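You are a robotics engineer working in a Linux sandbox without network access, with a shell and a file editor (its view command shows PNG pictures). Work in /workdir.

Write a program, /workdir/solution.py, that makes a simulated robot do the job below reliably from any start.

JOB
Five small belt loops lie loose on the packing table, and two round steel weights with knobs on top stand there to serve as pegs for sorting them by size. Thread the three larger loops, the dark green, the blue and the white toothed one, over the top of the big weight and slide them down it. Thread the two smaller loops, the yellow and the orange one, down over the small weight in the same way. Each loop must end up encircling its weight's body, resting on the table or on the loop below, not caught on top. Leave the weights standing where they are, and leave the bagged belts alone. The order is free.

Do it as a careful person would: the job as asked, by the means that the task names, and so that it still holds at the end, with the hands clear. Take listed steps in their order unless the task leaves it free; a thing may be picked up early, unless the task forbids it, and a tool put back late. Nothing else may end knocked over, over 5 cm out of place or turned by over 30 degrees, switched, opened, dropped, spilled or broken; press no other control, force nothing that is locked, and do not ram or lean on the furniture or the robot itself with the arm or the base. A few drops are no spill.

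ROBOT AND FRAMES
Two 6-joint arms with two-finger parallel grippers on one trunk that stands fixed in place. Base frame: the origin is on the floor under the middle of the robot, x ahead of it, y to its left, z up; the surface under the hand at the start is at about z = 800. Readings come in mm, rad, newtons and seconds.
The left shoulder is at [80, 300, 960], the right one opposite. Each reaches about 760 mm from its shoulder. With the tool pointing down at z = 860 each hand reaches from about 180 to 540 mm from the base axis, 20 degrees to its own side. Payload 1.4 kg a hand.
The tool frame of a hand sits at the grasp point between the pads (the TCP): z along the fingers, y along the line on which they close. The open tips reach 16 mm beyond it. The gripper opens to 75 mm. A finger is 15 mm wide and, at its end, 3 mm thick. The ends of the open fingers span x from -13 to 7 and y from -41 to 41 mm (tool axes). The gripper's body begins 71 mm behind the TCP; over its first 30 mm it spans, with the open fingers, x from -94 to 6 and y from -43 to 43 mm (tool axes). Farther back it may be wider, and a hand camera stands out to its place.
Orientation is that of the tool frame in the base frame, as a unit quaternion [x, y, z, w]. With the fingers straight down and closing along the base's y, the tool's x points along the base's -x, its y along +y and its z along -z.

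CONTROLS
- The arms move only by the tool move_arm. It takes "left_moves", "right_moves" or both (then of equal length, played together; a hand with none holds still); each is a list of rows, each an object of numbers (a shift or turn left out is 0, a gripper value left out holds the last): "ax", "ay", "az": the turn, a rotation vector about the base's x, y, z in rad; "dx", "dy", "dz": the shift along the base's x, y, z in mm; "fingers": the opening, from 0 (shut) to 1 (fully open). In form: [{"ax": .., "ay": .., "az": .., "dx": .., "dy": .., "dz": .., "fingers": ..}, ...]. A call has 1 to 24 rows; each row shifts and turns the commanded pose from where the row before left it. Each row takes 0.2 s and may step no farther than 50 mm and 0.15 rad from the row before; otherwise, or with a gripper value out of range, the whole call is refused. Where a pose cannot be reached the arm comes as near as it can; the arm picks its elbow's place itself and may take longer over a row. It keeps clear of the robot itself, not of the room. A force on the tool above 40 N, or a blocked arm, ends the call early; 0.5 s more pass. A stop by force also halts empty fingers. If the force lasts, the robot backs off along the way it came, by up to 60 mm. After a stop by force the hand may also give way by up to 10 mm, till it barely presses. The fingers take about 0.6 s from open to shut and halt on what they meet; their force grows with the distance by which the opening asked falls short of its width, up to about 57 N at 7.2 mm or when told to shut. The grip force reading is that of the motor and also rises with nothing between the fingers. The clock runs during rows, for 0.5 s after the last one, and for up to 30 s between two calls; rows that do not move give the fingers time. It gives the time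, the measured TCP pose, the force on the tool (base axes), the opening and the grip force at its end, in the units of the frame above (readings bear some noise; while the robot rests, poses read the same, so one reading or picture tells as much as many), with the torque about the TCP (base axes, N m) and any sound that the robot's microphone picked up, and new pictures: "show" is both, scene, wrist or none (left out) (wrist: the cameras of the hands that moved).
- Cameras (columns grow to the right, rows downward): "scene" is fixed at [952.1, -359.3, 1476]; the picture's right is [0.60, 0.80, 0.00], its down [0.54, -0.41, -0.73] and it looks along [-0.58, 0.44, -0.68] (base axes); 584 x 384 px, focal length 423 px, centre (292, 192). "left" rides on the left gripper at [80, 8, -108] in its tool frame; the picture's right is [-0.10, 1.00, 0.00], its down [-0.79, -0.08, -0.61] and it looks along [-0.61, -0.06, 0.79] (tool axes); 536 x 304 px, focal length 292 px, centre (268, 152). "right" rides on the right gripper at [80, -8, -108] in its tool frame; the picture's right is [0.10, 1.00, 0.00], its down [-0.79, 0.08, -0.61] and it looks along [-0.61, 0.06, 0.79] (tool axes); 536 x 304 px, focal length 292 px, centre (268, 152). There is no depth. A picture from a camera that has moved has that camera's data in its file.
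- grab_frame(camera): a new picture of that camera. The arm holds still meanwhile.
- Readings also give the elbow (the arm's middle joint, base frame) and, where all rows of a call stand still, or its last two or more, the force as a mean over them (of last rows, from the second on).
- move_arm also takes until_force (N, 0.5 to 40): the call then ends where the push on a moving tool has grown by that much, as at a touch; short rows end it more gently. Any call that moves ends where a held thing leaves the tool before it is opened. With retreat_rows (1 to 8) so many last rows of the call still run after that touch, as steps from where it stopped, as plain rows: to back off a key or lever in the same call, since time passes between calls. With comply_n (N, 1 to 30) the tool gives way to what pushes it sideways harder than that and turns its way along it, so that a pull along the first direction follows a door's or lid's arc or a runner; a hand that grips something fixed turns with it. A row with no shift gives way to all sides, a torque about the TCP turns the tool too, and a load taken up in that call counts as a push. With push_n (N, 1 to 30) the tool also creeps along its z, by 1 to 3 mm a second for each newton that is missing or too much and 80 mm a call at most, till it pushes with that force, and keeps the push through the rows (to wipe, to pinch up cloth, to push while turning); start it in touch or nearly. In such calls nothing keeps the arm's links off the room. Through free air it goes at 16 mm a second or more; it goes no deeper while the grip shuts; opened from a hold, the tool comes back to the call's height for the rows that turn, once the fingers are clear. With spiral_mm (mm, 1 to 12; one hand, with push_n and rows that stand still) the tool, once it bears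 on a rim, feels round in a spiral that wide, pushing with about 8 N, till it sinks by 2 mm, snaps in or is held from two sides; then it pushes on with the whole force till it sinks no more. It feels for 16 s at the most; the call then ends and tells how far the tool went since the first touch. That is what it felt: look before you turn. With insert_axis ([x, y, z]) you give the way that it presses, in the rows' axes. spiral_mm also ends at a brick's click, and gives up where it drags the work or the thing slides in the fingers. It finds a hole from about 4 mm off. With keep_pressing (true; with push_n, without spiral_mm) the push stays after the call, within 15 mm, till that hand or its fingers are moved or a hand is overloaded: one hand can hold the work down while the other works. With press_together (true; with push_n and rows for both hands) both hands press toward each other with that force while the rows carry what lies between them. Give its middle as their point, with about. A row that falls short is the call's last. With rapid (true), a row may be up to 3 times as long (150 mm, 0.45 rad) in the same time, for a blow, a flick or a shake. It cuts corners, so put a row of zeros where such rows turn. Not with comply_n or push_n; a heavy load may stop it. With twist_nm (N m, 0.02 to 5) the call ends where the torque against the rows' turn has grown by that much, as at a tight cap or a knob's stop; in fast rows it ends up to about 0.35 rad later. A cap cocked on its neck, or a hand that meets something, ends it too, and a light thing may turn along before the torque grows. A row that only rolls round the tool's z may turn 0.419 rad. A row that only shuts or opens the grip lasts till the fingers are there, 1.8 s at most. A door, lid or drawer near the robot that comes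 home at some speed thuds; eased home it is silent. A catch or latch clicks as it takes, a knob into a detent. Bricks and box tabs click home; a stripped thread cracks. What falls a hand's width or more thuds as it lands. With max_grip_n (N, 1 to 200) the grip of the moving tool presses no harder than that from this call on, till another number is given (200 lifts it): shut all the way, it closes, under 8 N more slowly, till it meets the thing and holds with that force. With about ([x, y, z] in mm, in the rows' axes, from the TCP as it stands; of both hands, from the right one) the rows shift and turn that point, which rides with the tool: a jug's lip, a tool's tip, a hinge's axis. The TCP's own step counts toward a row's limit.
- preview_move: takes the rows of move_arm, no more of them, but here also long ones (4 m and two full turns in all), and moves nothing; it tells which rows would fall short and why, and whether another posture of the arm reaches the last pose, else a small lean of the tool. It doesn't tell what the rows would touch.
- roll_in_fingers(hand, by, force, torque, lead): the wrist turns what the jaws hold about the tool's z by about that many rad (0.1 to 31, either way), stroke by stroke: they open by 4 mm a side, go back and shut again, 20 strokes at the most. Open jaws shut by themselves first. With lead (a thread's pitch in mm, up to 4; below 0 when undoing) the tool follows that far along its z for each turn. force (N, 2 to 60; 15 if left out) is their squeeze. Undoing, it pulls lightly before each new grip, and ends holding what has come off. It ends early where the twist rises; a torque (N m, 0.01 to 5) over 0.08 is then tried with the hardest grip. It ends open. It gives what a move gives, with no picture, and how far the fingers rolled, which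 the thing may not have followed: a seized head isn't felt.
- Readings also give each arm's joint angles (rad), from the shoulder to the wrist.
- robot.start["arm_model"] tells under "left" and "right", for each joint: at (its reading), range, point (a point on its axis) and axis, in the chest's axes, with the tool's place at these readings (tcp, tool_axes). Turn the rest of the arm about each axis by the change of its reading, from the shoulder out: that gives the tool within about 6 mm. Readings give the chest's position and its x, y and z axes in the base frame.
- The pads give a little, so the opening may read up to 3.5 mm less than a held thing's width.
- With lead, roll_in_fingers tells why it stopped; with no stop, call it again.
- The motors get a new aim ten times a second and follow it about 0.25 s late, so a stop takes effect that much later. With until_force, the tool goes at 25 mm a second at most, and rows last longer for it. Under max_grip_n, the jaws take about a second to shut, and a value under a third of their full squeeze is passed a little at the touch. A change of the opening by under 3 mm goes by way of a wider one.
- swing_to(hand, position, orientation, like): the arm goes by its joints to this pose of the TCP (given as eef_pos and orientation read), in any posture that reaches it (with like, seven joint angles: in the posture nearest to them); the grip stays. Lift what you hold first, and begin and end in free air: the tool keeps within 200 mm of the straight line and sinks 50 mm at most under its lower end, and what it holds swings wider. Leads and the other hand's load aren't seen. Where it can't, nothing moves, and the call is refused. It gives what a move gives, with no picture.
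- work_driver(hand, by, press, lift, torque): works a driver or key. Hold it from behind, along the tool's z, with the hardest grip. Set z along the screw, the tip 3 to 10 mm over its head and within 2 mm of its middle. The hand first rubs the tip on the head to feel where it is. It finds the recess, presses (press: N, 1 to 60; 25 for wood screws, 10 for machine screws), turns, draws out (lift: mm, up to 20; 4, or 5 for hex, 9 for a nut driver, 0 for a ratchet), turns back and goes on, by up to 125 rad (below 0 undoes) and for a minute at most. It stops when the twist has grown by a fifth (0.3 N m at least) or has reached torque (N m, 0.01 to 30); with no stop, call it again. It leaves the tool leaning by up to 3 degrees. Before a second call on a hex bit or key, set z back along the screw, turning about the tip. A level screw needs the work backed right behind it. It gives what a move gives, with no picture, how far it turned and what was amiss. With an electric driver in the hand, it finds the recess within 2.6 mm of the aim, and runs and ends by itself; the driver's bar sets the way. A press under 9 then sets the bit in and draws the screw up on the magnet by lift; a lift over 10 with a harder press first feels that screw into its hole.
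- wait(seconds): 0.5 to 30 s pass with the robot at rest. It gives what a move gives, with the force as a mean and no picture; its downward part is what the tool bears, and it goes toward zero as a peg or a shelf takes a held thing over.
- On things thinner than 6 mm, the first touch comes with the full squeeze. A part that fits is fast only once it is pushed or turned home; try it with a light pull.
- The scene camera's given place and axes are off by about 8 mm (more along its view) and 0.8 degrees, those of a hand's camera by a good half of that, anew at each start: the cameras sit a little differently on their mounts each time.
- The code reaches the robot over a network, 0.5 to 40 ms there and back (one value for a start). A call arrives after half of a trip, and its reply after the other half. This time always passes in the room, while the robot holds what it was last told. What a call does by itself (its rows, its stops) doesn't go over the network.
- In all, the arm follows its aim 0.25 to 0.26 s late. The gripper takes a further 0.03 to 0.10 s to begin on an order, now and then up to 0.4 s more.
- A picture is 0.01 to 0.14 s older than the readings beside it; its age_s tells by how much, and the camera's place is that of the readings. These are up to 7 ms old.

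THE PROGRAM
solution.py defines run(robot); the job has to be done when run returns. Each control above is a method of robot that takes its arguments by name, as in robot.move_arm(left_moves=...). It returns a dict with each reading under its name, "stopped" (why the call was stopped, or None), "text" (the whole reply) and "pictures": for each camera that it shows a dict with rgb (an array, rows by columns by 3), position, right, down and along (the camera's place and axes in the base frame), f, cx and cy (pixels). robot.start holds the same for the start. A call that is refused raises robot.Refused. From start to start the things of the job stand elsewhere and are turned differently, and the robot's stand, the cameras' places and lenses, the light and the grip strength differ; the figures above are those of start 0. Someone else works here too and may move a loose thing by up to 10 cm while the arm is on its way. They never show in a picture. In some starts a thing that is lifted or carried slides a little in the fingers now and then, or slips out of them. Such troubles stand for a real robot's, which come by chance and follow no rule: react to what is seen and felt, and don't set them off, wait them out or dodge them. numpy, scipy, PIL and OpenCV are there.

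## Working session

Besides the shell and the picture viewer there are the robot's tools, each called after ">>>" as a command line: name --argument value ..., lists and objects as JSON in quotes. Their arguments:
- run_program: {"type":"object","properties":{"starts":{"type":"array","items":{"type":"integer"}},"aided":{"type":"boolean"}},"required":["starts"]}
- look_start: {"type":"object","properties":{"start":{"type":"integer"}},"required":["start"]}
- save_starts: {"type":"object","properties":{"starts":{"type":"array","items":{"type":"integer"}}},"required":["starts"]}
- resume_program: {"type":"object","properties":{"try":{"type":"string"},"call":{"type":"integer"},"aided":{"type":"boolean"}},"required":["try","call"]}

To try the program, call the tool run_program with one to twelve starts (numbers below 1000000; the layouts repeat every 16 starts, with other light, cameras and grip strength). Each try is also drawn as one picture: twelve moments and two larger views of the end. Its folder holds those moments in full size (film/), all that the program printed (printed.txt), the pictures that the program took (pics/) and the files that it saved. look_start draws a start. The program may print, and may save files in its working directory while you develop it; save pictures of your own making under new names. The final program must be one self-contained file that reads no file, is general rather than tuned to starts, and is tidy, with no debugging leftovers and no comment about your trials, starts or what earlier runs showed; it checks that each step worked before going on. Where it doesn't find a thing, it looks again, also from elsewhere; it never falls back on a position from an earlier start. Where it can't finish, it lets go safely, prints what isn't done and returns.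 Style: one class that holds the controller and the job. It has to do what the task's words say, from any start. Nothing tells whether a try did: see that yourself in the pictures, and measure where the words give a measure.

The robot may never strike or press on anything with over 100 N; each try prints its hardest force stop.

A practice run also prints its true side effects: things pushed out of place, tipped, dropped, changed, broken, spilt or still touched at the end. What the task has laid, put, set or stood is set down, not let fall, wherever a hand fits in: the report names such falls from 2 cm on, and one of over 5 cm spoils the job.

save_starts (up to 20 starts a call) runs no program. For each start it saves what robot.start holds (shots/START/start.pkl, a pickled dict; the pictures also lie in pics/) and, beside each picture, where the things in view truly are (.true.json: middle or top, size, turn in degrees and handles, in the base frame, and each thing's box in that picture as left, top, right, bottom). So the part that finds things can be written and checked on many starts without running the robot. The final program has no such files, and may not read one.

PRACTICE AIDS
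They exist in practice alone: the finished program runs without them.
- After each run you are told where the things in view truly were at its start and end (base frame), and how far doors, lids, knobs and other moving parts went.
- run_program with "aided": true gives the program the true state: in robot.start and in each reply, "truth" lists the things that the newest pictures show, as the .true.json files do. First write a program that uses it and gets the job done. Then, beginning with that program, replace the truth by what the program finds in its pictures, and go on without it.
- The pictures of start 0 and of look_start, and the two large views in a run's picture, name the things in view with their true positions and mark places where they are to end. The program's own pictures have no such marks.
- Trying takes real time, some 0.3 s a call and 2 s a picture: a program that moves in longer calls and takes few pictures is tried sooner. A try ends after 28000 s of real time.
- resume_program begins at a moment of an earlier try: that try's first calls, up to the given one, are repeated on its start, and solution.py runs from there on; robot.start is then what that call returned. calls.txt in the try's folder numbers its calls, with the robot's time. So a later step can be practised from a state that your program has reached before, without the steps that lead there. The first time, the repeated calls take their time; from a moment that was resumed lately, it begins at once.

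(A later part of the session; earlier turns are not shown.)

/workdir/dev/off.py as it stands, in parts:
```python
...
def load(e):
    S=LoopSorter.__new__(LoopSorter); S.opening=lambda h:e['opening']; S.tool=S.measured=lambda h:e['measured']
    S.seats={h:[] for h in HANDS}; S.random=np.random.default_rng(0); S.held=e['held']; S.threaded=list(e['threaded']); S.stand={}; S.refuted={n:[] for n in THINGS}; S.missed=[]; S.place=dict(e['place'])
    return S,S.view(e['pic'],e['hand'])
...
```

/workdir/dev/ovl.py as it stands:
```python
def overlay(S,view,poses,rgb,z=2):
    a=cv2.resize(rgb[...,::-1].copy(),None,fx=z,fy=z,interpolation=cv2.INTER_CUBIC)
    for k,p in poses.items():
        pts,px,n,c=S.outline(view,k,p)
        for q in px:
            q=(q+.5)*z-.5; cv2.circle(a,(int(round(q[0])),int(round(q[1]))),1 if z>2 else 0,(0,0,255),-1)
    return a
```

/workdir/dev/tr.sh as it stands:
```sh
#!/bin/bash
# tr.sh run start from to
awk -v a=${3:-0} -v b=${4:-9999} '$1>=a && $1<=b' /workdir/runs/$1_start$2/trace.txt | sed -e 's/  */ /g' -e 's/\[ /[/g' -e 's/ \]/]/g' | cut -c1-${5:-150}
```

>>> run_program --starts '[220,225,226,227,228,229]' --aided true

```text
start 220: the program ran to its end; ended at 149 s after 96 calls; force stops 0; side effects: none; picture: runs/046_start220/film.png
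truly, at the start (base frame, mm): 60 mm flat belt middle [406.0, 80.0, 806.0], turned -41.0 degrees; check weight middle [532.0, 142.0, 819.0], turned 9.0 degrees; 54 mm flat belt middle [471.0, 231.0, 804.0], turned 46.0 degrees; 90 mm timing belt middle [379.0, -34.0, 808.0], turned -73.0 degrees; check weight middle [527.0, 33.0, 833.0], turned 150.0 degrees; 90 mm flat belt middle [459.0, -182.0, 808.0], turned 23.0 degrees; green belt middle [602.0, -149.0, 806.0], turned 97.0 degrees; packing list middle [740.0, 280.0, 800.0], its own corners [[686.0, 163.0, 800.0], [868.0, 268.0, 801.0], [794.0, 397.0, 800.0], [612.0, 292.0, 800.0]], 100% lying open; bag of belts middle [701.0, -562.0, 890.0], turned 93.0 degrees
truly, at the end (base frame, mm): 60 mm flat belt middle [406.0, 80.0, 806.0], turned -41.0 degrees; check weight middle [533.0, 143.0, 819.0], turned 11.0 degrees; 54 mm flat belt middle [532.0, 139.0, 804.0], turned -99.0 degrees; 90 mm timing belt middle [379.0, -34.0, 808.0], turned -73.0 degrees; check weight middle [527.0, 33.0, 833.0], turned 150.0 degrees; 90 mm flat belt middle [459.0, -182.0, 808.0], turned 23.0 degrees; green belt middle [602.0, -149.0, 806.0], turned 97.0 degrees
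Setback: the orange loop is not under the hand.
staged orange 22
Setback: the orange loop caught on the small weight.
staged orange 13
Setback: the orange loop is no longer in the fingers.
Setback: the orange loop is not seen in the fingers.
['orange']

start 225: the program ran to its end; ended at 228 s after 148 calls; force stops 1, the hardest at 40 N; side effects: none; picture: runs/046_start225/film.png
truly, at the start (base frame, mm): 60 mm flat belt middle [421.0, 39.0, 806.0], turned -113.0 degrees; check weight middle [570.0, 154.0, 819.0], turned 45.0 degrees; 54 mm flat belt middle [417.0, 187.0, 804.0], turned -151.0 degrees; 90 mm timing belt middle [481.0, -84.0, 808.0], turned 81.0 degrees; check weight middle [575.0, 0.0, 833.0], turned -15.0 degrees; 90 mm flat belt middle [454.0, -203.0, 808.0], turned 110.0 degrees; green belt middle [699.0, -123.0, 806.0], turned 17.0 degrees; packing list middle [790.0, 280.0, 800.0], its own corners [[736.0, 163.0, 800.0], [918.0, 268.0, 801.0], [844.0, 397.0, 800.0], [662.0, 292.0, 800.0]], 100% lying open
truly, at the end (base frame, mm): 60 mm flat belt middle [421.0, 39.0, 806.0], turned -113.0 degrees; check weight middle [574.0, 159.0, 819.0], turned 50.0 degrees; 54 mm flat belt middle [573.0, 159.0, 804.0], turned -78.0 degrees; 90 mm timing belt middle [481.0, -84.0, 808.0], turned 81.0 degrees; check weight middle [575.0, 0.0, 833.0], turned -15.0 degrees; 90 mm flat belt middle [454.0, -203.0, 808.0], turned 110.0 degrees; green belt middle [699.0, -123.0, 806.0], turned 17.0 degrees
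Setback: the orange loop is not under the hand.
staged orange 13
Setback: the orange loop is no longer in the fingers.
Setback: the orange loop is no longer in the fingers.
Setback: the orange loop is not seen in the fingers.
staged orange 14
Setback: the orange loop is no longer in the fingers.
Setback: stopped in row 4 (left hand): the held thing left the tool; the commanded pose is now the measured one.
Setback: stopped in row 1 (left hand): the force on the tool passed its limit at 40 N (the readings are from after the stop); the commanded pose is now the measured one.
['orange']

start 226: the program ran to its end; ended at 197 s after 117 calls; force stops 0; side effects: small flat belt is still touched; picture: runs/046_start226/film.png
truly, at the start (base frame, mm): 60 mm flat belt middle [427.0, 34.0, 806.0], turned 92.0 degrees; check weight middle [504.0, 163.0, 819.0], turned -102.0 degrees; 54 mm flat belt middle [396.0, 230.0, 804.0], turned -111.0 degrees; 90 mm timing belt middle [444.0, -66.0, 808.0], turned 154.0 degrees; check weight middle [565.0, -44.0, 833.0], turned -178.0 degrees; 90 mm flat belt middle [414.0, -203.0, 808.0], turned -35.0 degrees; green belt middle [566.0, -146.0, 806.0], turned 33.0 degrees; packing list middle [790.0, 280.0, 800.0], its own corners [[736.0, 163.0, 800.0], [918.0, 268.0, 801.0], [844.0, 397.0, 800.0], [662.0, 292.0, 800.0]], 100% lying open
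truly, at the end (base frame, mm): 60 mm flat belt middle [427.0, 34.0, 806.0], turned 92.0 degrees; check weight middle [503.0, 157.0, 819.0], turned -95.0 degrees; 54 mm flat belt middle [318.0, 392.0, 922.0], turned -44.0 degrees; 90 mm timing belt middle [444.0, -66.0, 808.0], turned 154.0 degrees; check weight middle [565.0, -44.0, 833.0], turned -178.0 degrees; 90 mm flat belt middle [414.0, -203.0, 808.0], turned -35.0 degrees; green belt middle [566.0, -146.0, 806.0], turned 33.0 degrees
staged orange 22
Setback: the orange loop is no longer in the fingers.
Setback: the orange loop is not under the hand.
Setback: the orange loop is not under the hand.
Setback: the orange loop is not under the hand.
Setback: the orange loop is not under the hand.
Setback: the orange loop is not under the hand.
Setback: the orange loop is not under the hand.
Setback: the orange loop is no longer in the fingers.
Setback: something holds the left hand up.
Setback: the orange loop is not seen in the fingers.
[]

start 227: the program ran to its end; ended at 210 s after 127 calls; force stops 0; side effects: none; picture: runs/046_start227/film.png
truly, at the start (base frame, mm): 60 mm flat belt middle [376.0, 67.0, 806.0], turned 85.0 degrees; check weight middle [487.0, 179.0, 819.0], turned -52.0 degrees; 54 mm flat belt middle [354.0, 241.0, 804.0], turned -20.0 degrees; 90 mm timing belt middle [408.0, -72.0, 808.0], turned -27.0 degrees; check weight middle [544.0, -75.0, 833.0], turned 95.0 degrees; 90 mm flat belt middle [432.0, -201.0, 808.0], turned -35.0 degrees; green belt middle [594.0, -248.0, 806.0], turned -85.0 degrees; packing list middle [740.0, 280.0, 800.0], its own corners [[686.0, 163.0, 800.0], [868.0, 268.0, 801.0], [794.0, 397.0, 800.0], [612.0, 292.0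, 800.0]], 100% lying open; bag of belts middle [701.0, -562.0, 890.0], turned 93.0 degrees
truly, at the end (base frame, mm): 60 mm flat belt middle [376.0, 67.0, 806.0], turned 85.0 degrees; check weight middle [488.0, 182.0, 819.0], turned -53.0 degrees; 54 mm flat belt middle [485.0, 180.0, 804.0], turned 93.0 degrees; 90 mm timing belt middle [408.0, -72.0, 808.0], turned -27.0 degrees; check weight middle [544.0, -75.0, 833.0], turned 95.0 degrees; 90 mm flat belt middle [432.0, -201.0, 808.0], turned -35.0 degrees; green belt middle [594.0, -248.0, 806.0], turned -85.0 degrees
Setback: the orange loop is not under the hand.
staged orange 22
Setback: the orange loop is no longer in the fingers.
Setback: the orange loop is not seen in the fingers.
staged orange 17
Setback: the orange loop is no longer in the fingers.
Setback: the orange loop is not seen in the fingers.
['orange']

start 228: the program ran to its end; ended at 181 s after 116 calls; force stops 0; side effects: none; picture: runs/046_start228/film.png
truly, at the start (base frame, mm): 60 mm flat belt middle [391.0, 122.0, 806.0], turned -33.0 degrees; check weight middle [575.0, 204.0, 819.0], turned -29.0 degrees; 54 mm flat belt middle [449.0, 365.0, 804.0], turned -152.0 degrees; 90 mm timing belt middle [422.0, 14.0, 808.0], turned -71.0 degrees; check weight middle [553.0, 99.0, 833.0], turned 131.0 degrees; 90 mm flat belt middle [418.0, -128.0, 808.0], turned -91.0 degrees; green belt middle [624.0, -116.0, 806.0], turned -7.0 degrees; packing list middle [790.0, 330.0, 800.0], its own corners [[736.0, 213.0, 800.0], [918.0, 318.0, 801.0], [844.0, 447.0, 800.0], [662.0, 342.0, 800.0]], 100% lying open; bag of belts middle [751.0, -512.0, 890.0], turned 93.0 degrees
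truly, at the end (base frame, mm): 60 mm flat belt middle [574.0, 202.0, 806.0], turned 52.0 degrees; check weight middle [575.0, 209.0, 819.0], turned -28.0 degrees; 54 mm flat belt middle [449.0, 365.0, 804.0], turned -152.0 degrees; 90 mm timing belt middle [422.0, 14.0, 808.0], turned -71.0 degrees; check weight middle [553.0, 99.0, 833.0], turned 131.0 degrees; 90 mm flat belt middle [418.0, -128.0, 808.0], turned -91.0 degrees; green belt middle [624.0, -116.0, 806.0], turned -7.0 degrees
staged yellow 24
Setback: the yellow loop is no longer in the fingers.
Setback: the fingers did not close on the yellow loop.
Setback: the fingers did not close on the yellow loop.
Setback: the yellow loop is not seen in the fingers.
staged yellow 25
Setback: the yellow loop is no longer in the fingers.
['yellow']

start 229: the program ran to its end; ended at 198 s after 132 calls; force stops 0; side effects: none; picture: runs/046_start229/film.png
truly, at the start (base frame, mm): 60 mm flat belt middle [463.0, 91.0, 806.0], turned 177.0 degrees; check weight middle [564.0, 226.0, 819.0], turned -21.0 degrees; 54 mm flat belt middle [498.0, 348.0, 804.0], turned -107.0 degrees; 90 mm timing belt middle [446.0, -28.0, 808.0], turned 41.0 degrees; check weight middle [567.0, 16.0, 833.0], turned -90.0 degrees; 90 mm flat belt middle [470.0, -159.0, 808.0], turned 30.0 degrees; green belt middle [630.0, -181.0, 806.0], turned -83.0 degrees
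truly, at the end (base frame, mm): 60 mm flat belt middle [463.0, 91.0, 806.0], turned 177.0 degrees; check weight middle [564.0, 226.0, 819.0], turned -18.0 degrees; 54 mm flat belt middle [564.0, 223.0, 804.0], turned -124.0 degrees; 90 mm timing belt middle [446.0, -28.0, 808.0], turned 41.0 degrees; check weight middle [567.0, 16.0, 833.0], turned -90.0 degrees; 90 mm flat belt middle [470.0, -159.0, 808.0], turned 30.0 degrees; green belt middle [630.0, -181.0, 806.0], turned -83.0 degrees
staged orange 23
Setback: the orange loop is no longer in the fingers.
Setback: the orange loop is not seen in the fingers.
staged orange 14
Setback: the orange loop is no longer in the fingers.
Setback: the orange loop is no longer in the fingers.
Setback: something holds the left hand up.
Setback: something holds the left hand up.
['orange']
```

```bash
cd /workdir; dev/tr.sh 046 226 28 36 140; echo ...; dev/tr.sh 046 226 92 117 140 | grep -v "fix \["
```

```text
 28 42.9 match v10 orange 0.58 [-1. -0.1 1.] [-0.2 -0.7 -0.] n 110 sp 13.4
 28 42.9 fix [1.3 -8.3 8.1] [-1.9 0.3 -0.]
 28 42.9 match v10 yellow 0.87 [-4.7 2. 11.2] [-1.5 -0.2 0.] n 118 sp 15.0
 28 42.9 match v10 small 0.64 [-0.2 0.3 0.3] [0.1 0. 0.] n 238 sp 15.0
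 28 42.9 CHOOSE orange None left lean 6 nu 10 excess 47
 29 47.2 move l [473.4 150.8 903.9] lean 9 hd -80 miss [-0. -0.4 0.6] rot 0.3 F [6.3, -1.9, 1.5] op 29.7 
 30 48.8 move l [473.4 150.8 866.5] lean 9 hd -80 miss [0.2 -1.3 -0.3] rot 0.3 F [-0.2, 0.1, 2.5] op 29.7 
 31 49.5 match v11 orange 0.22 [1.9 -2.5 -10.5] [0.1 0.3 0.] n 82 sp 9.0
 31 49.5 SETBACK the orange loop is not under the hand
 32 51.2 move l [473.1 151.8 903.7] lean 9 hd -80 miss [-0.5 0.2 -0.7] rot 0.0 F [0.0, 0.2, -1.5] op 29.7 
 33 54.6 move l [475.1 160.2 902.] lean 0 hd -19 miss [0.2 1.1 1.2] rot 0.1 F [-12.5, 4.4, -2.6] op 75.1 
 34 55.3 match v12 orange 0.57 [0.8 2.8 0.1] [0.1 -2.1 -0.] n 110 sp 16.3
 34 55.3 fix [3.1 -11. 8.8] [-2. 2.4 0.]
 34 55.3 match v12 yellow 0.82 [0.2 -1. 13.7] [-1.6 0.8 -0.] n 119 sp 15.0
 34 55.3 match v12 small 0.64 [-0.5 0.6 1.1] [-0.1 0.3 -0.] n 235 sp 15.0
 34 55.3 CHOOSE orange None left lean 6 nu 40 excess 46
 35 60.0 move l [478.2 168.8 904.7] lean 6 hd 50 miss [-0.8 0.6 -0.1] rot 0.3 F [2.8, -1.1, -1.5] op 30.5 
 36 61.6 move l [478.2 168.8 865.9] lean 6 hd 50 miss [-0.5 -0.8 1.] rot 0.2 F [-2.8, 0.8, 0.2] op 30.5 
...
 92 162.2 match v31 orange 0.78 [-15.1 4.2 0.5] [0.2 0.3 -0.] n 118 sp 12.2
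 92 162.2 match v31 yellow 0.30 [-2.1 -17.3 -1.4] [0.1 0.3 -0.] n 105 sp 15.0
 92 162.2 match v31 small 0.54 [-1.6 -0.6 -0.4] [0. -0.2 0.] n 199 sp 15.0
 93 165.5 move l [484. 172.5 902.] lean 0 hd -55 miss [-1.4 1.2 0.7] rot 0.1 F [4.6, -0.7, -0.4] op 75.1 
 94 167.2 move l [484. 172.5 850.7] lean 0 hd -55 miss [-0.3 0.9 1.6] rot 0.2 F [-1.2, 1.3, 2.2] op 75.1 
 95 168.0 match v32 orange 0.70 [13. -3.8 -3.5] [-0.6 -0.4 -0.] n 118 sp 7.2
 96 169.3 move l [486.4 172.5 850.7] lean 0 hd -55 miss [-0.6 0.4 0.4] rot 0.4 F [-4.4, 1.1, -0.1] op 75.1 
 97 170.1 match v33 orange 0.69 [2. 0.4 3.6] [-0. -0. 0.] n 118 sp 5.0
 98 171.8 move l [495.5 158.9 836.5] lean 0 hd -55 miss [3.5 -4.9 -4.9] rot 1.1 F [-6.3, 4.5, 4.3] op 75.1 T
 99 172.7 move l [495.5 158.9 836.5] lean 0 hd -55 miss [3.5 -4.2 -4.9] rot 1.2 F [-4.5, 3.4, 4.1] op 74.8 
100 173.7 move l [495.5 158.9 836.5] lean 0 hd -55 miss [3.6 -4.3 -4.8] rot 1.1 F [-1.0, 1.4, 5.7] op 74.8 
101 174.6 move l [495.5 158.9 836.5] lean 0 hd -55 miss [3.3 -4.2 -4.7] rot 1.3 F [-5.3, 2.6, 4.8] op 75.1 
102 175.5 move l [495.5 158.9 836.5] lean 0 hd -55 miss [3.5 -4.1 -4.6] rot 1.2 F [-0.1, 1.9, 5.7] op 74.8 
103 176.5 move l [495.5 158.9 836.5] lean 0 hd -55 miss [3.5 -4. -4.6] rot 1.1 F [1.7, 0.9, 7.3] op 74.8 
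104 177.4 move l [495.5 158.9 836.5] lean 0 hd -55 miss [3.6 -3.9 -4.5] rot 1.2 F [-3.7, 2.5, 5.8] op 74.8 
105 179.1 grip 0.0 -> 45.9
106 181.2 move l [492.6 158.2 915.9] lean 1 hd -55 miss [1.3 1.4 2.2] rot 0.8 F [0.5, 0.1, -1.9] op 20.5 
107 181.9 TRUTH small [505.0, 163.0, 819.0] -> [503.0, 157.0, 819.0] tilt 0
107 181.9 match v34 orange 0.14 [2. -3.8 -1.1] [-0.7 -0.7 0.] n 49 sp 5.0
107 181.9 match v34 orange 0.19 [-11.4 -2.7 10.2] [5.2 -2. -0.2] n 64 sp 10.0
107 181.9 SETBACK the orange loop is not seen in the fingers
109 185.3 move l [443.7 245.1 911.6] lean 18 hd -6 miss [1.4 2. 6.] rot 1.4 F [-2.6, -0.1, 0.1] op 20.5 
110 187.2 move l [443.7 245.1 833.7] lean 18 hd -6 miss [-2.4 1.7 -6.] rot 0.5 F [1.9, -0.3, 7.6] op 20.5 
111 189.0 move l [443.7 245.1 811.7] lean 18 hd -6 miss [-2.3 0.6 -26.5] rot 1.0 F [4.3, -0.8, 16.3] op 20.5 T
112 190.9 grip 25.5 -> 25.7
113 192.4 move l [446.1 244.5 850.2] lean 17 hd -5 miss [0.6 0.6 1.1] rot 0.4 F [0.6, -0.4, -2.3] op 25.7 T
114 193.1 TRUTH orange [494.0, 168.0, 895.0] -> [463.0, 254.0, 815.0] tilt 3
114 193.1 match v36 orange 0.13 [9.9 -0.4 2.6] [-0. -0.4 -0.] n 33 sp 3.0
115 195.0 move l [445.6 244. 904.] lean 18 hd -5 miss [-0.2 0.6 0.9] rot 0.1 F [0.1, -0.5, -1.1] op 25.7 
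116 197.2 move l [300. 380. 950.] lean 0 hd 17 miss [2.6 3.2 -0.1] rot 0.7 F [3.2, 0.2, -0.8] op 25.7 
117 197.2 TRUTH orange [463.0, 254.0, 815.0] -> [318.0, 392.0, 922.0] tilt 17
117 197.2 end real 348 leads {'left': [[4.0, 16.0, 13.0, 2.0, 6.0, 6.0], [-4.0, -18.0, -4.0, -26.0, -19.0, -6.0]], 'right': [[2.0, 13.0, 7.0
```

```bash
cd /workdir; grep -B8 -A7 "force on the tool" runs/046_start225/trace.txt | sed -e 's/  */ /g' | cut -c1-150; echo; grep -B5 "holds the" runs/046_start229/trace.txt | sed -e 's/  */ /g' | cut -c1-140
```

```text
107 170.9 move l [555.1 153.3 833.4] lean 24 hd -30 miss [1.1 0.4 2.7] rot 0.6 F [6.1, -0.2, 0.0] op 74.5 
108 171.8 move l [555.1 153.3 833.4] lean 24 hd -30 miss [ 0.9 -0.2 1.3] rot 0.4 F [-1.5, 0.6, -2.7] op 74.5 
109 173.4 grip 0.0 -> 50.0
110 174.7 SETBACK stopped in row 4 (left hand): the held thing left the tool; the commanded pose is now the measured one
112 176.5 move l [553.8 153.7 917.1] lean 24 hd -30 miss [ 1.8 -0.5 5. ] rot 1.2 F [-13.5, 2.9, -2.3] op 20.6 
113 178.4 move l [444. 155.2 911.5] lean 4 hd -19 miss [1.2 2.1 3.8] rot 1.1 F [-0.9, 0.5, 0.7] op 20.6 
114 180.6 move l [444. 155.2 833.6] lean 4 hd -19 miss [ -3.3 1.4 -15.6] rot 0.9 F [6.3, -1.8, 8.9] op 20.6 
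115 182.7 move l [444. 155.2 811.6] lean 4 hd -19 miss [ -9.7 4.2 -19.7] rot 3.0 F [-2.6, 1.0, 9.1] op 21.0 T
116 183.5 SETBACK stopped in row 1 (left hand): the force on the tool passed its limit at 40 N (the readings are from after the stop); the commanded p
117 185.7 move l [451.6 149.9 903.1] lean 2 hd -19 miss [-2. -0.3 2.4] rot 0.5 F [-4.7, 1.2, -1.0] op 34.3 
118 186.6 move l [433.5 158.9 902. ] lean 0 hd -21 miss [-0.9 -0.2 6.5] rot 1.0 F [5.7, -2.6, 0.9] op 74.2 
119 187.3 TRUTH orange [563.0, 161.0, 831.0] -> [457.0, 161.0, 804.0] tilt 0
119 187.3 match v31 orange 0.79 [-9.1 2.9 9.5] [-1.2 -0.6 -0. ] n 118 sp 14.0
119 187.3 fix [ -0.1 -12.9 0.5] [0.3 0. 0. ]
119 187.3 match v31 yellow 0.73 [-1.6 -4.6 0.9] [-0.2 0.4 0. ] n 118 sp 15.0
119 187.3 match v31 small 0.70 [ 3.4 -1.2 -2.1] [0. 0.2 0. ] n 249 sp 15.0

 85 134.3 match v25 orange 0.78 [0.5 1.2 2.2] [0.1 0.2 0. ] n 90 sp 6.7
 85 134.3 fix [-17. -14.8 0.5] [-0.5 0.3 -0. ]
 86 135.8 move l [604.4 252.8 839.1] lean 24 hd -10 miss [ 4.2 -1.4 9.2] rot 1.9 F [-4.8, 0.1, -1.6] op 30.2 
 87 137.0 move l [604.4 252.8 839.1] lean 24 hd -10 miss [ 3.2 -0.6 10.3] rot 1.5 F [5.9, -0.4, -0.4] op 30.2 
 88 138.1 move l [604.4 252.8 839.1] lean 24 hd -10 miss [ 2.5 -0.4 11.2] rot 1.3 F [8.8, -0.6, -0.1] op 30.2 
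 88 138.1 SETBACK something holds the left hand up
--
106 164.0 move l [536. 187.4 864.6] lean 23 hd -10 miss [2.5 0.3 9.6] rot 1.5 F [0.1, -0.5, 1.6] op 1.8 
107 164.8 match v30 orange 0.79 [0.1 0.2 0.5] [ 0. -0.4 0. ] n 68 sp 5.0
107 164.8 match v30 small 0.75 [-1.7 -0.3 1.1] [-0.4 -0. -0. ] n 139 sp 5.3
107 164.8 rel seen [-1. -0.1 20.5] true [ 0. 0. 20.] tilt 1.1 2 fix [-17.8 -16.1 1.6] [-0.4 -0. -0. ]
108 166.4 move l [536. 187.2 864.2] lean 22 hd -10 miss [ 2.9 0.8 11.4] rot 1.5 F [1.3, -0.1, -1.5] op 1.8 
108 166.4 SETBACK something holds the left hand up
```

```bash
cd /workdir; python3 dev/vw.py 046:226 10 11 34 36; grep -E "TRUTH" runs/046_start226/trace.txt | sed -e 's/  */ /g' | cut -c1-120
```

```text
 24 36.6 TRUTH orange [502.0, 243.0, 899.0] -> [495.0, 166.0, 823.0] tilt 58
 78 138.9 TRUTH orange [495.0, 166.0, 823.0] -> [498.0, 171.0, 822.0] tilt 61
107 181.9 TRUTH small [505.0, 163.0, 819.0] -> [503.0, 157.0, 819.0] tilt 0
114 193.1 TRUTH orange [494.0, 168.0, 895.0] -> [463.0, 254.0, 815.0] tilt 3
117 197.2 TRUTH orange [463.0, 254.0, 815.0] -> [318.0, 392.0, 922.0] tilt 17
```

View /workdir/view/s.png

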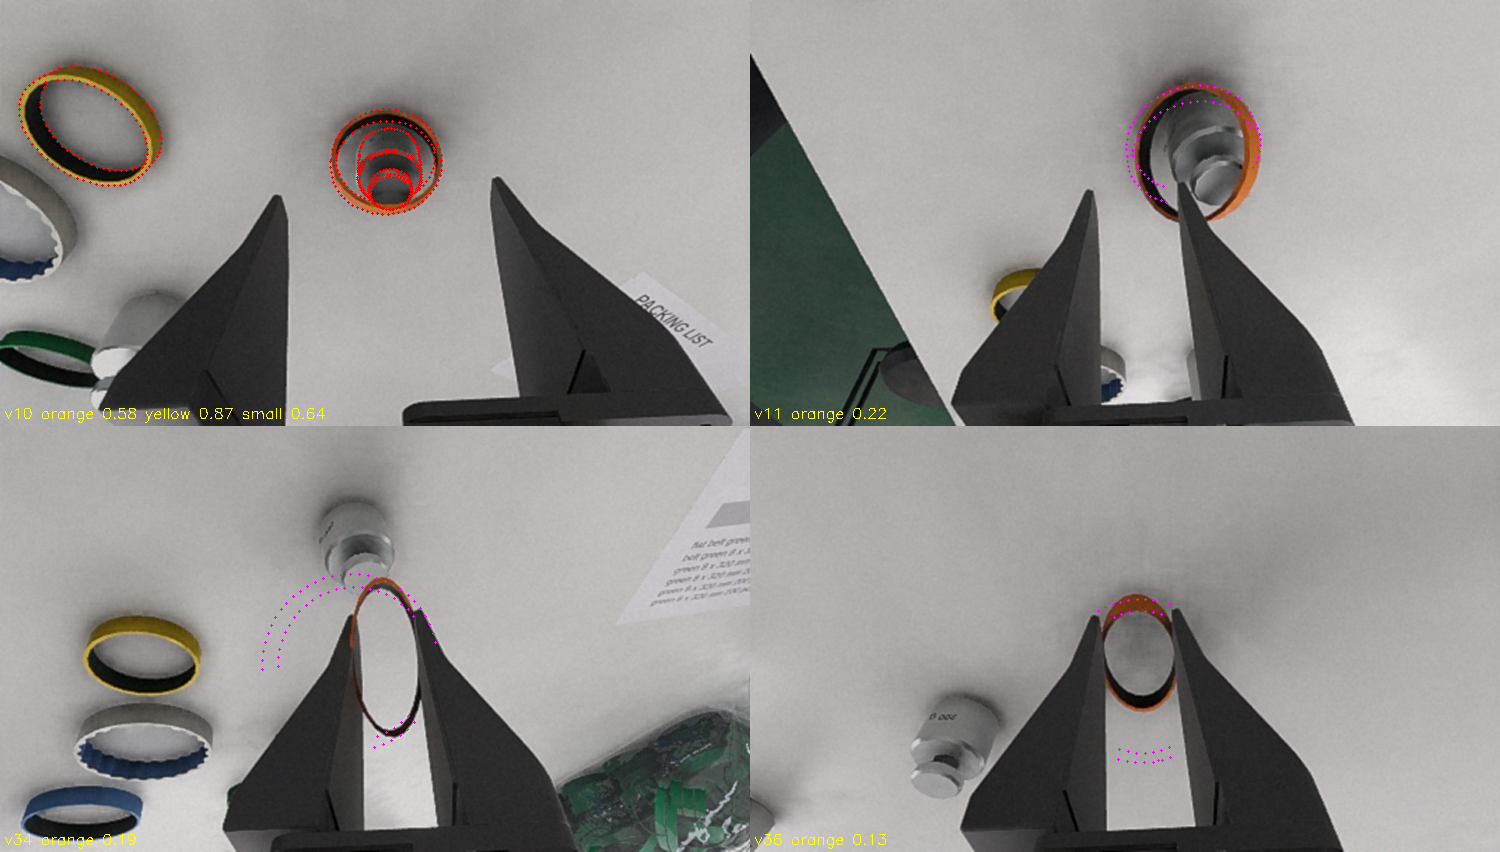

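```bash
cd /workdir; for i in 1 2 3 4 5 6 7 8 9 10 11 12 13; do echo "== e$i: $(grep -c . dev/e$i.py) lines; green: $(grep -c green dev/e$i.py)"; done; for r in runs/00[2-9]* runs/01[0-7]*; do echo "$r $(wc -l < $r/calls.txt) $(for i in 1 2 3 4 5 6 7 8 9 10 11 12 13; do tail -5 dev/e$i.py > /tmp/t5; tail -5 $r/solution.py | cmp -s - /tmp/t5 && echo e$i; done)"; done
```

```text
== e1: 22 lines; green: 0
== e2: 21 lines; green: 8
== e3: 33 lines; green: 9
== e4: 32 lines; green: 2
== e5: 14 lines; green: 0
== e6: 15 lines; green: 0
== e7: 42 lines; green: 3
== e8: 28 lines; green: 2
== e9: 24 lines; green: 0
== e10: 17 lines; green: 0
== e11: 13 lines; green: 0
== e12: 14 lines; green: 0
== e13: 32 lines; green: 1
runs/002_start0 17 e1
runs/003_start0 15 
runs/004_start0 3 
runs/005_start0 15 
runs/006_start0 14 e2
runs/007_start0 42 e3
runs/008_start8 37 e4
runs/009_start8 52 e5
runs/010_start8 69 e6
runs/011_start8 56 e7
runs/012_start8 14 e8
runs/013_start8 29 e8
runs/014_start8 64 e9
runs/015_start0 12 e10
runs/016_start8 51 e11
runs/017_start3 100 e12
```

```bash
cd /workdir; cat > /tmp/c.py <<'E'
import pickle,cv2,numpy as np
V=pickle.load(open('runs/046_start226/views.pkl','rb'))
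ims=[cv2.resize(V[n-1]['pic']['rgb'][60:270,170:380,::-1].copy(),None,fx=3,fy=3,interpolation=cv2.INTER_CUBIC) for n in (34,36)]
cv2.imwrite('view/a.png',np.hstack(ims))
for n in (33,34,36,37): print(V[n-1]['truth']['orange'])
E
python3 /tmp/c.py; grep -hE "grip 0.0 -> [345][0-9]" -A2 runs/04[56]_*/trace.txt | grep -E "grip|move|SETBACK" | sed -e 's/  */ /g' -e 's/\[.*\]//' | cut -c1-90 | head -60
```

```text
{'name': '54 mm flat belt', 'centre': [498.0, 171.0, 822.0], 'size': [54.0, 47.0, 8.0], 'yaw': -140.0, 'tilt': 61, 'foot_top_z': [800.0, 845.0]}
{'name': '54 mm flat belt', 'centre': [494.0, 168.0, 895.0], 'size': [54.0, 47.0, 8.0], 'yaw': -141.0, 'tilt': 57, 'foot_top_z': [864.0, 925.0]}
{'name': '54 mm flat belt', 'centre': [463.0, 254.0, 815.0], 'size': [54.0, 47.0, 8.0], 'yaw': -65.0, 'tilt': 3, 'foot_top_z': [810.0, 821.0]}
{'name': '54 mm flat belt', 'centre': [318.0, 392.0, 922.0], 'size': [54.0, 47.0, 8.0], 'yaw': -44.0, 'tilt': 17, 'foot_top_z': [908.0, 936.0]}
 40 75.0 grip 0.0 -> 52.8
 41 76.4 SETBACK the orange loop is no longer in the fingers
 42 77.7 move l  op 0.0 
 54 103.0 grip 0.0 -> 46.5
 55 105.3 move l  op 20.8 
 40 70.4 grip 0.0 -> 48.3
 41 71.6 SETBACK the orange loop is no longer in the fingers
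 42 73.4 move l  op 0.0 
 54 99.3 grip 0.0 -> 46.5
 55 101.7 move l  op 20.3 
 95 164.9 grip 0.0 -> 51.1
 96 166.3 SETBACK the orange loop is no longer in the fingers
 97 167.8 move l  op 0.0 
110 189.6 grip 0.0 -> 52.5
111 190.9 SETBACK the orange loop is no longer in the fingers
112 192.7 move l  op 0.0 
123 213.7 grip 0.0 -> 51.8
124 215.0 SETBACK the orange loop is no longer in the fingers
125 216.6 move l  op 0.0 
137 238.7 grip 0.0 -> 52.1
138 240.0 SETBACK the orange loop is no longer in the fingers
139 241.6 move l  op 0.0 
152 264.5 grip 0.0 -> 49.7
153 265.9 SETBACK the orange loop is no longer in the fingers
154 267.6 move l  op 0.0 
166 289.9 grip 0.0 -> 48.6
167 291.3 SETBACK the orange loop is no longer in the fingers
168 292.8 move l  op 0.0 
 35 62.9 grip 0.0 -> 50.0
 36 64.3 SETBACK the orange loop is no longer in the fingers
 37 65.7 move l  op 0.0 
 49 87.8 grip 0.0 -> 47.5
 50 89.1 SETBACK the orange loop is no longer in the fingers
 51 90.4 move l  op 0.0 
 62 111.7 grip 0.0 -> 48.9
 63 113.2 SETBACK the orange loop is no longer in the fingers
 64 114.4 move l  op 0.0 
 75 137.9 grip 0.0 -> 52.7
 76 139.2 SETBACK the orange loop is no longer in the fingers
 77 140.8 move l  op 0.0 
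 89 166.0 grip 0.0 -> 52.7
 90 167.4 SETBACK the orange loop is no longer in the fingers
 91 168.8 move l  op 0.0 
103 190.2 grip 0.0 -> 52.7
104 191.5 SETBACK the orange loop is no longer in the fingers
105 193.1 move l  op 0.0 
117 214.6 grip 0.0 -> 52.4
118 216.0 SETBACK the orange loop is no longer in the fingers
119 217.5 move l  op 0.0 
130 238.3 grip 0.0 -> 52.7
131 239.6 SETBACK the orange loop is no longer in the fingers
132 241.2 move l  op 0.0 
143 261.7 grip 0.0 -> 52.4
144 263.1 SETBACK the orange loop is no longer in the fingers
145 264.6 move l  op 0.0 
 43 75.3 grip 0.0 -> 52.8
 44 77.0 SETBACK the orange loop is no longer in the fingers
 45 78.3 move l  op 0.0 
 57 104.9 grip 0.0 -> 52.6
 58 106.3 SETBACK the orange loop is no longer in the fingers
```

View /workdir/view/a.png

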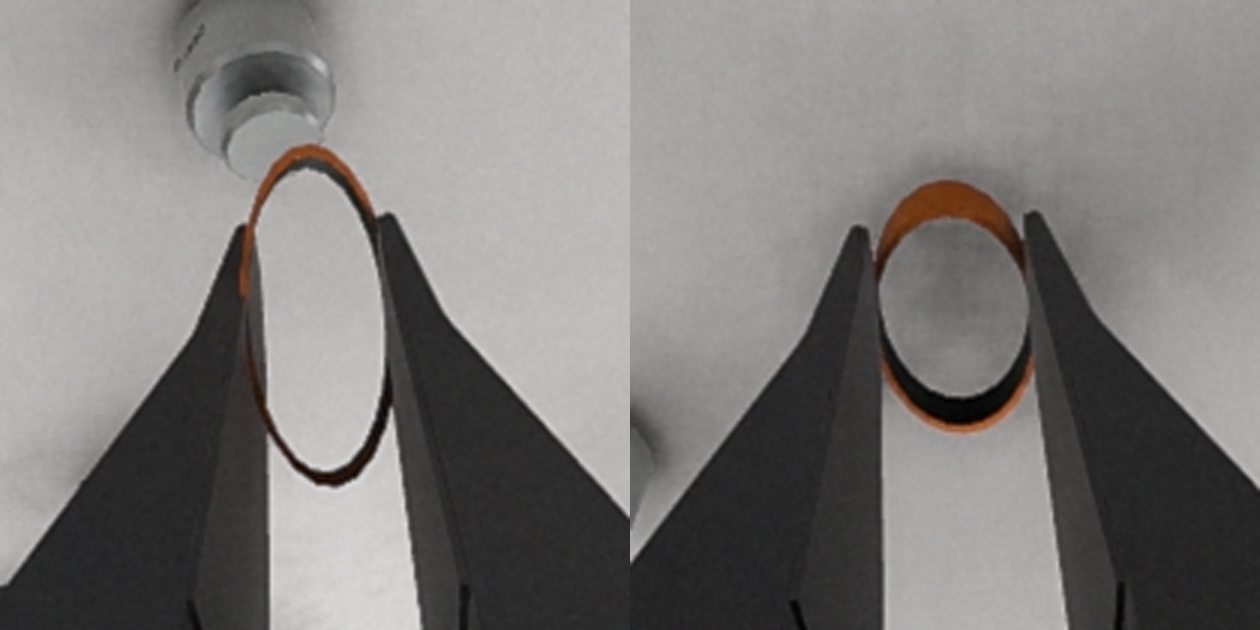

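```bash
cd /workdir; for i in 2 3 7 8 9 10 11; do echo "=== e$i"; cat dev/e$i.py | cut -c1-220; done
```

```text
=== e2
def run(robot):
    s=H(robot); h='right'
    s.go(h,[400,-300,950],tool(0,0))
    t=tr(robot.start,'green')
    for k in range(4):
        c=np.array(t['centre'])*[1,1,0]; y=rad(t['yaw'])
        R=tool(y,minpitch(s,h,c+[20,-10,880],y))
        s.go(h,c+[0,0,850],R,still=3)
        t=find(s,h,'green')
        if np.hypot(*(np.array(t['centre'])-c)[:2])<2: break
    p=c+[0,0,812]
    s.go(h,p,R,show='wrist',step=8,still=2,tag='down')
    for f in (0.6,0.45,0.3,0.15,1):
        r=s.go(h,p,R,f=f,show='wrist',still=4,tag='squeeze'); tr(r,'green')
    r=s.go(h,p+[0,0,40],R,show='both');t=tr(r,'green')
    p[:2]=t['centre'][:2]
    r=s.go(h,p+[0,0,40]+R[:,1]*-23,R,f=0.4,show='wrist',still=2); tr(r,'green')
    r=s.go(h,p+R[:,1]*-23,R,show='wrist',still=2,step=10); tr(r,'green')
    r=s.go(h,p+R[:,1]*-23,R,f=0,show='wrist',still=5); tr(r,'green')
    r=s.go(h,p+[-20,0,70]+R[:,1]*-23,R,show='both',still=3,step=15); tr(r,'green')
    s.save()
=== e3
def run(robot):
    s=H(robot); h='right'
    s.go(h,[400,-300,950],tool(0,0))
    t=tr(robot.start,'green')
    for k in range(4):
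        c=np.array(t['centre'])*[1,1,0]; y=rad(t['yaw'])
        R=tool(y,minpitch(s,h,c+[20,-10,880],y))
        s.go(h,c+[0,0,850],R,still=6,f=0.2)
        t=find(s,h,'green')
        if np.hypot(*(np.array(t['centre'])-c)[:2])<2: break
    fw=np.array([np.cos(y),np.sin(y),0])
    p=c+[0,0,810]-10*fw
    s.go(h,p+[0,0,30],R,still=1)
    s.go(h,p,R,show='wrist',step=8,still=2,tag='down')
    for f in (0.6,0.7,0.75,0.8,0.9,1.0,0.72):
        r=s.go(h,p,R,f=f,show='wrist',still=4,tag='spread'); tr(r,'green')
    r=s.go(h,p+[-10,0,60],R,show='both',step=10,still=2);t=tr(r,'green')
    R2=rv([0,0,-y])@R
    r=s.go(h,[470,-320,880],R2,show='wrist');t=tr(r,'green')
    r=s.go(h,[470,-320,812],R2,show='wrist',step=10);t=tr(r,'green')
    r=s.go(h,[470,-320,812],R2,f=0.2,still=4)
    r=s.go(h,[450,-320,880],R2,show='both');t=tr(r,'green')
    c=np.array(t['centre'])*[1,1,0]
    for a in (0,45,90):
        R=tool(rad(t['yaw']+a),0)
        s.go(h,c+[0,0,860],R,f=0.2,still=2)
        servo(s,h,c+[0,0,840],R)
        s.go(h,s.cmd[h][0]-[0,0,26],R,step=8,still=2)
        for f in (0.72,1.0):
            r=s.go(h,s.cmd[h][0],R,f=f,show='wrist',still=4,tag='spread'); tr(r,'green')
        s.go(h,s.cmd[h][0],R,f=0.2,still=4)
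        r=s.go(h,c+[0,0,860],R,show='wrist'); t2=tr(r,'green'); c=np.array(t2['centre'])*[1,1,0]
    s.save()
=== e7
def run(robot):
    s=H(robot); h='right'
    s.go(h,[400,-300,950],tool(0,0))
    t=tr(robot.start,'green'); W=np.array(big(robot.start)[0]['centre'])*[1,1,0]
    yw=s.radial(h,W)
    def over(t,dy,off,f,pitch=15):
        for k in range(4):
            c=np.array(t['centre'])*[1,1,0]; y=rad((t['yaw']+dy+90)%180-90)
            R=tool(y,rad(pitch)); fw=np.array([np.cos(y),np.sin(y),0])
            g=c-R[:,2]*[1,1,0]*12+fw*off
            s.go(h,g+[0,0,860],R,still=6,f=f)
            t=find(s,h,'green')
            if np.hypot(*(np.array(t['centre'])-c)[:2])<2: break
        servo(s,h,g+[0,0,840],R)
        s.go(h,s.cmd[h][0]-[0,0,21],R,step=8,still=2)
        return g,R
    print('long axis squeeze')
    g,R=over(t,90,22,1,20); brief(s,h)
    for f in (0.9,0.8,0.7,0.5):
        s.go(h,s.cmd[h][0],R,f=f,still=4); brief(s,h)
    s.go(h,s.cmd[h][0],R,f=1,still=4); 
    s.go(h,g+[0,0,860],R); t=find(s,h,'green')
    print('outside grip')
    g,R=over(t,0,0,1,20)
    s.go(h,s.cmd[h][0],R,f=0.61,still=5); brief(s,h)
    s.go(h,g+[0,0,910],R)
    R=tool(yw,rad(20))
    p=W-R[:,2]*[1,1,0]*12+[0,0,895]
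    s.go(h,p,R,still=2)
    for k in range(2):
        t=brief(s,h); e=(W-t['centre'])*[1,1,0]
        s.go(h,s.cmd[h][0]+e,R,still=2)
    for k in range(3):
        s.go(h,s.cmd[h][0]-[0,0,14],R,still=3,step=4); t=brief(s,h)
    s.go(h,s.cmd[h][0],R,f=0.9,still=4); brief(s,h)
    s.go(h,s.cmd[h][0]+[0,0,50],R,still=2,step=8); t=brief(s,h)
    s.go(h,s.cmd[h][0],R,f=0.57,still=4)
    print('press')
    for k in range(5):
        s.go(h,s.cmd[h][0]-[0,0,27],R,still=3,step=5); t=brief(s,h)
    s.go(h,p+[0,0,20],R,still=1); brief(s,h)
    s.save()
=== e8
def run(robot):
    s=H(robot); h='right'
    s.go(h,[400,-300,950],tool(0,0))
    t=tr(robot.start,'green'); W=np.array(big(robot.start)[0]['centre'])*[1,1,0]
    yw=s.radial(h,W)
    for k in range(4):
        c=np.array(t['centre'])*[1,1,0]; y=rad((t['yaw']+90+90)%180-90)
        P=minpitch(s,h,c+[0,0,880]+40*np.array([np.sin(y),-np.cos(y),0]),y,20); R=tool(y,P)
        g=c-R[:,2]*[1,1,0]*12-R[:,1]*40
        s.go(h,g+[0,0,860],R,still=6,f=0.3)
        t=find(s,h,'green')
        if np.hypot(*(np.array(t['centre'])-c)[:2])<2: break
    servo(s,h,g+[0,0,840],R)
    s.go(h,s.cmd[h][0]-[0,0,21],R,step=8,still=2)
    s.go(h,s.cmd[h][0],R,f=0,still=5); brief(s,h)
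    s.go(h,g+[-25,0,910],R)
    R=tool(yw,P)
    p=W-R[:,2]*[1,1,0]*12-R[:,1]*40+[0,0,895]
    s.go(h,p,R,still=2)
    for k in range(3):
        t=brief(s,h); e=(W-t['centre'])*[1,1,0]
        if np.linalg.norm(e)>30: return
        s.go(h,s.cmd[h][0]+e,R,still=2)
    for k in range(4):
        s.go(h,s.cmd[h][0]-[0,0,11],R,still=3,step=4); t=brief(s,h)
    s.go(h,s.cmd[h][0]+[0,0,8],R,f=0.14,still=4); brief(s,h)
    s.go(h,s.cmd[h][0]+[0,0,50],R,still=2,step=8); t=brief(s,h)
    s.save()
=== e9
def run(robot):
    s=H(robot); h='right'
    W=np.array([466,-48,0.]); t=brief(s,h)
    y=rad(31); R=tool(y,rad(20)); fw=np.array([np.cos(y),np.sin(y),0])
    g=W-fw*32
    s.go(h,g+[0,0,900],R,f=1,still=3)
    servo(s,h,g+[0,0,880],R)
    s.go(h,s.cmd[h][0]-[0,0,22],R,still=2,step=6); brief(s,h)
    for k in range(3):
        s.go(h,s.cmd[h][0]+fw*9,R,still=2,step=4); brief(s,h)
    for f in (0.93,0.86,0.8):
        s.go(h,s.cmd[h][0],R,f=f,still=4); brief(s,h)
    s.go(h,s.cmd[h][0],R,f=1,still=4)
    s.go(h,s.cmd[h][0]+[0,0,50]-fw*10,R,still=2,step=8); t=brief(s,h)
    c=np.array(t['centre'])*[1,1,0]
    y=rad((t['yaw']+90)%180-90); R=tool(y,rad(15))
    g=c-R[:,2]*[1,1,0]*14
    s.go(h,g+[0,0,905],R,f=0.58,still=3)
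    servo(s,h,g+[0,0,890],R); brief(s,h)
    print('press')
    for k in range(4):
        s.go(h,s.cmd[h][0]-[0,0,27],R,still=3,step=5); t=brief(s,h)
    s.go(h,s.cmd[h][0]+[0,0,130],R,still=1); brief(s,h)
    s.save()
=== e10
def run(robot):
    s=H(robot); h='left'
    t=tr(robot.start,'60 mm')
    for k in range(4):
        c=np.array(t['centre'])*[1,1,0]; y=rad(t['yaw']-90+180*(t['yaw']<0))
        y=(y+np.pi/2)%np.pi-np.pi/2
        if y>0.5: y-=np.pi
        R=tool(y,0)
        s.go(h,c+[0,0,860],R,still=3)
        t=find(s,h,'60 mm')
        if np.hypot(*(np.array(t['centre'])-c)[:2])<2: break
    servo(s,h,c+[0,0,845],R,show='wrist')
    p=s.cmd[h][0]-[0,0,34]
    s.go(h,p,R,show='both',step=8,still=2,tag='down')
    for f in (0.7,0.55,0.4,0.25,1):
        r=s.go(h,p,R,f=f,show='both',still=4,tag='squeeze'); tr(r,'60 mm')
    s.save()
=== e11
def run(robot):
    s=H(robot); h='right'
    t=brief(s,h)
    c=np.array(t['centre'])*[1,1,0]
    y=rad(31-30); R=tool(y,rad(14))
    g=c-R[:,2]*[1,1,0]*16+[-3,0,0]
    s.go(h,g+[0,0,915],R,f=0.8,still=3)
    servo(s,h,g+[0,0,885],R); brief(s,h)
    print('press')
    for k in range(5):
        s.go(h,s.cmd[h][0]-[0,0,14 if k<1 else 24],R,still=3,step=5); t=brief(s,h); s.shot('scene')
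    s.go(h,s.cmd[h][0]+[0,0,140],R,still=1); brief(s,h)
    s.save()
```

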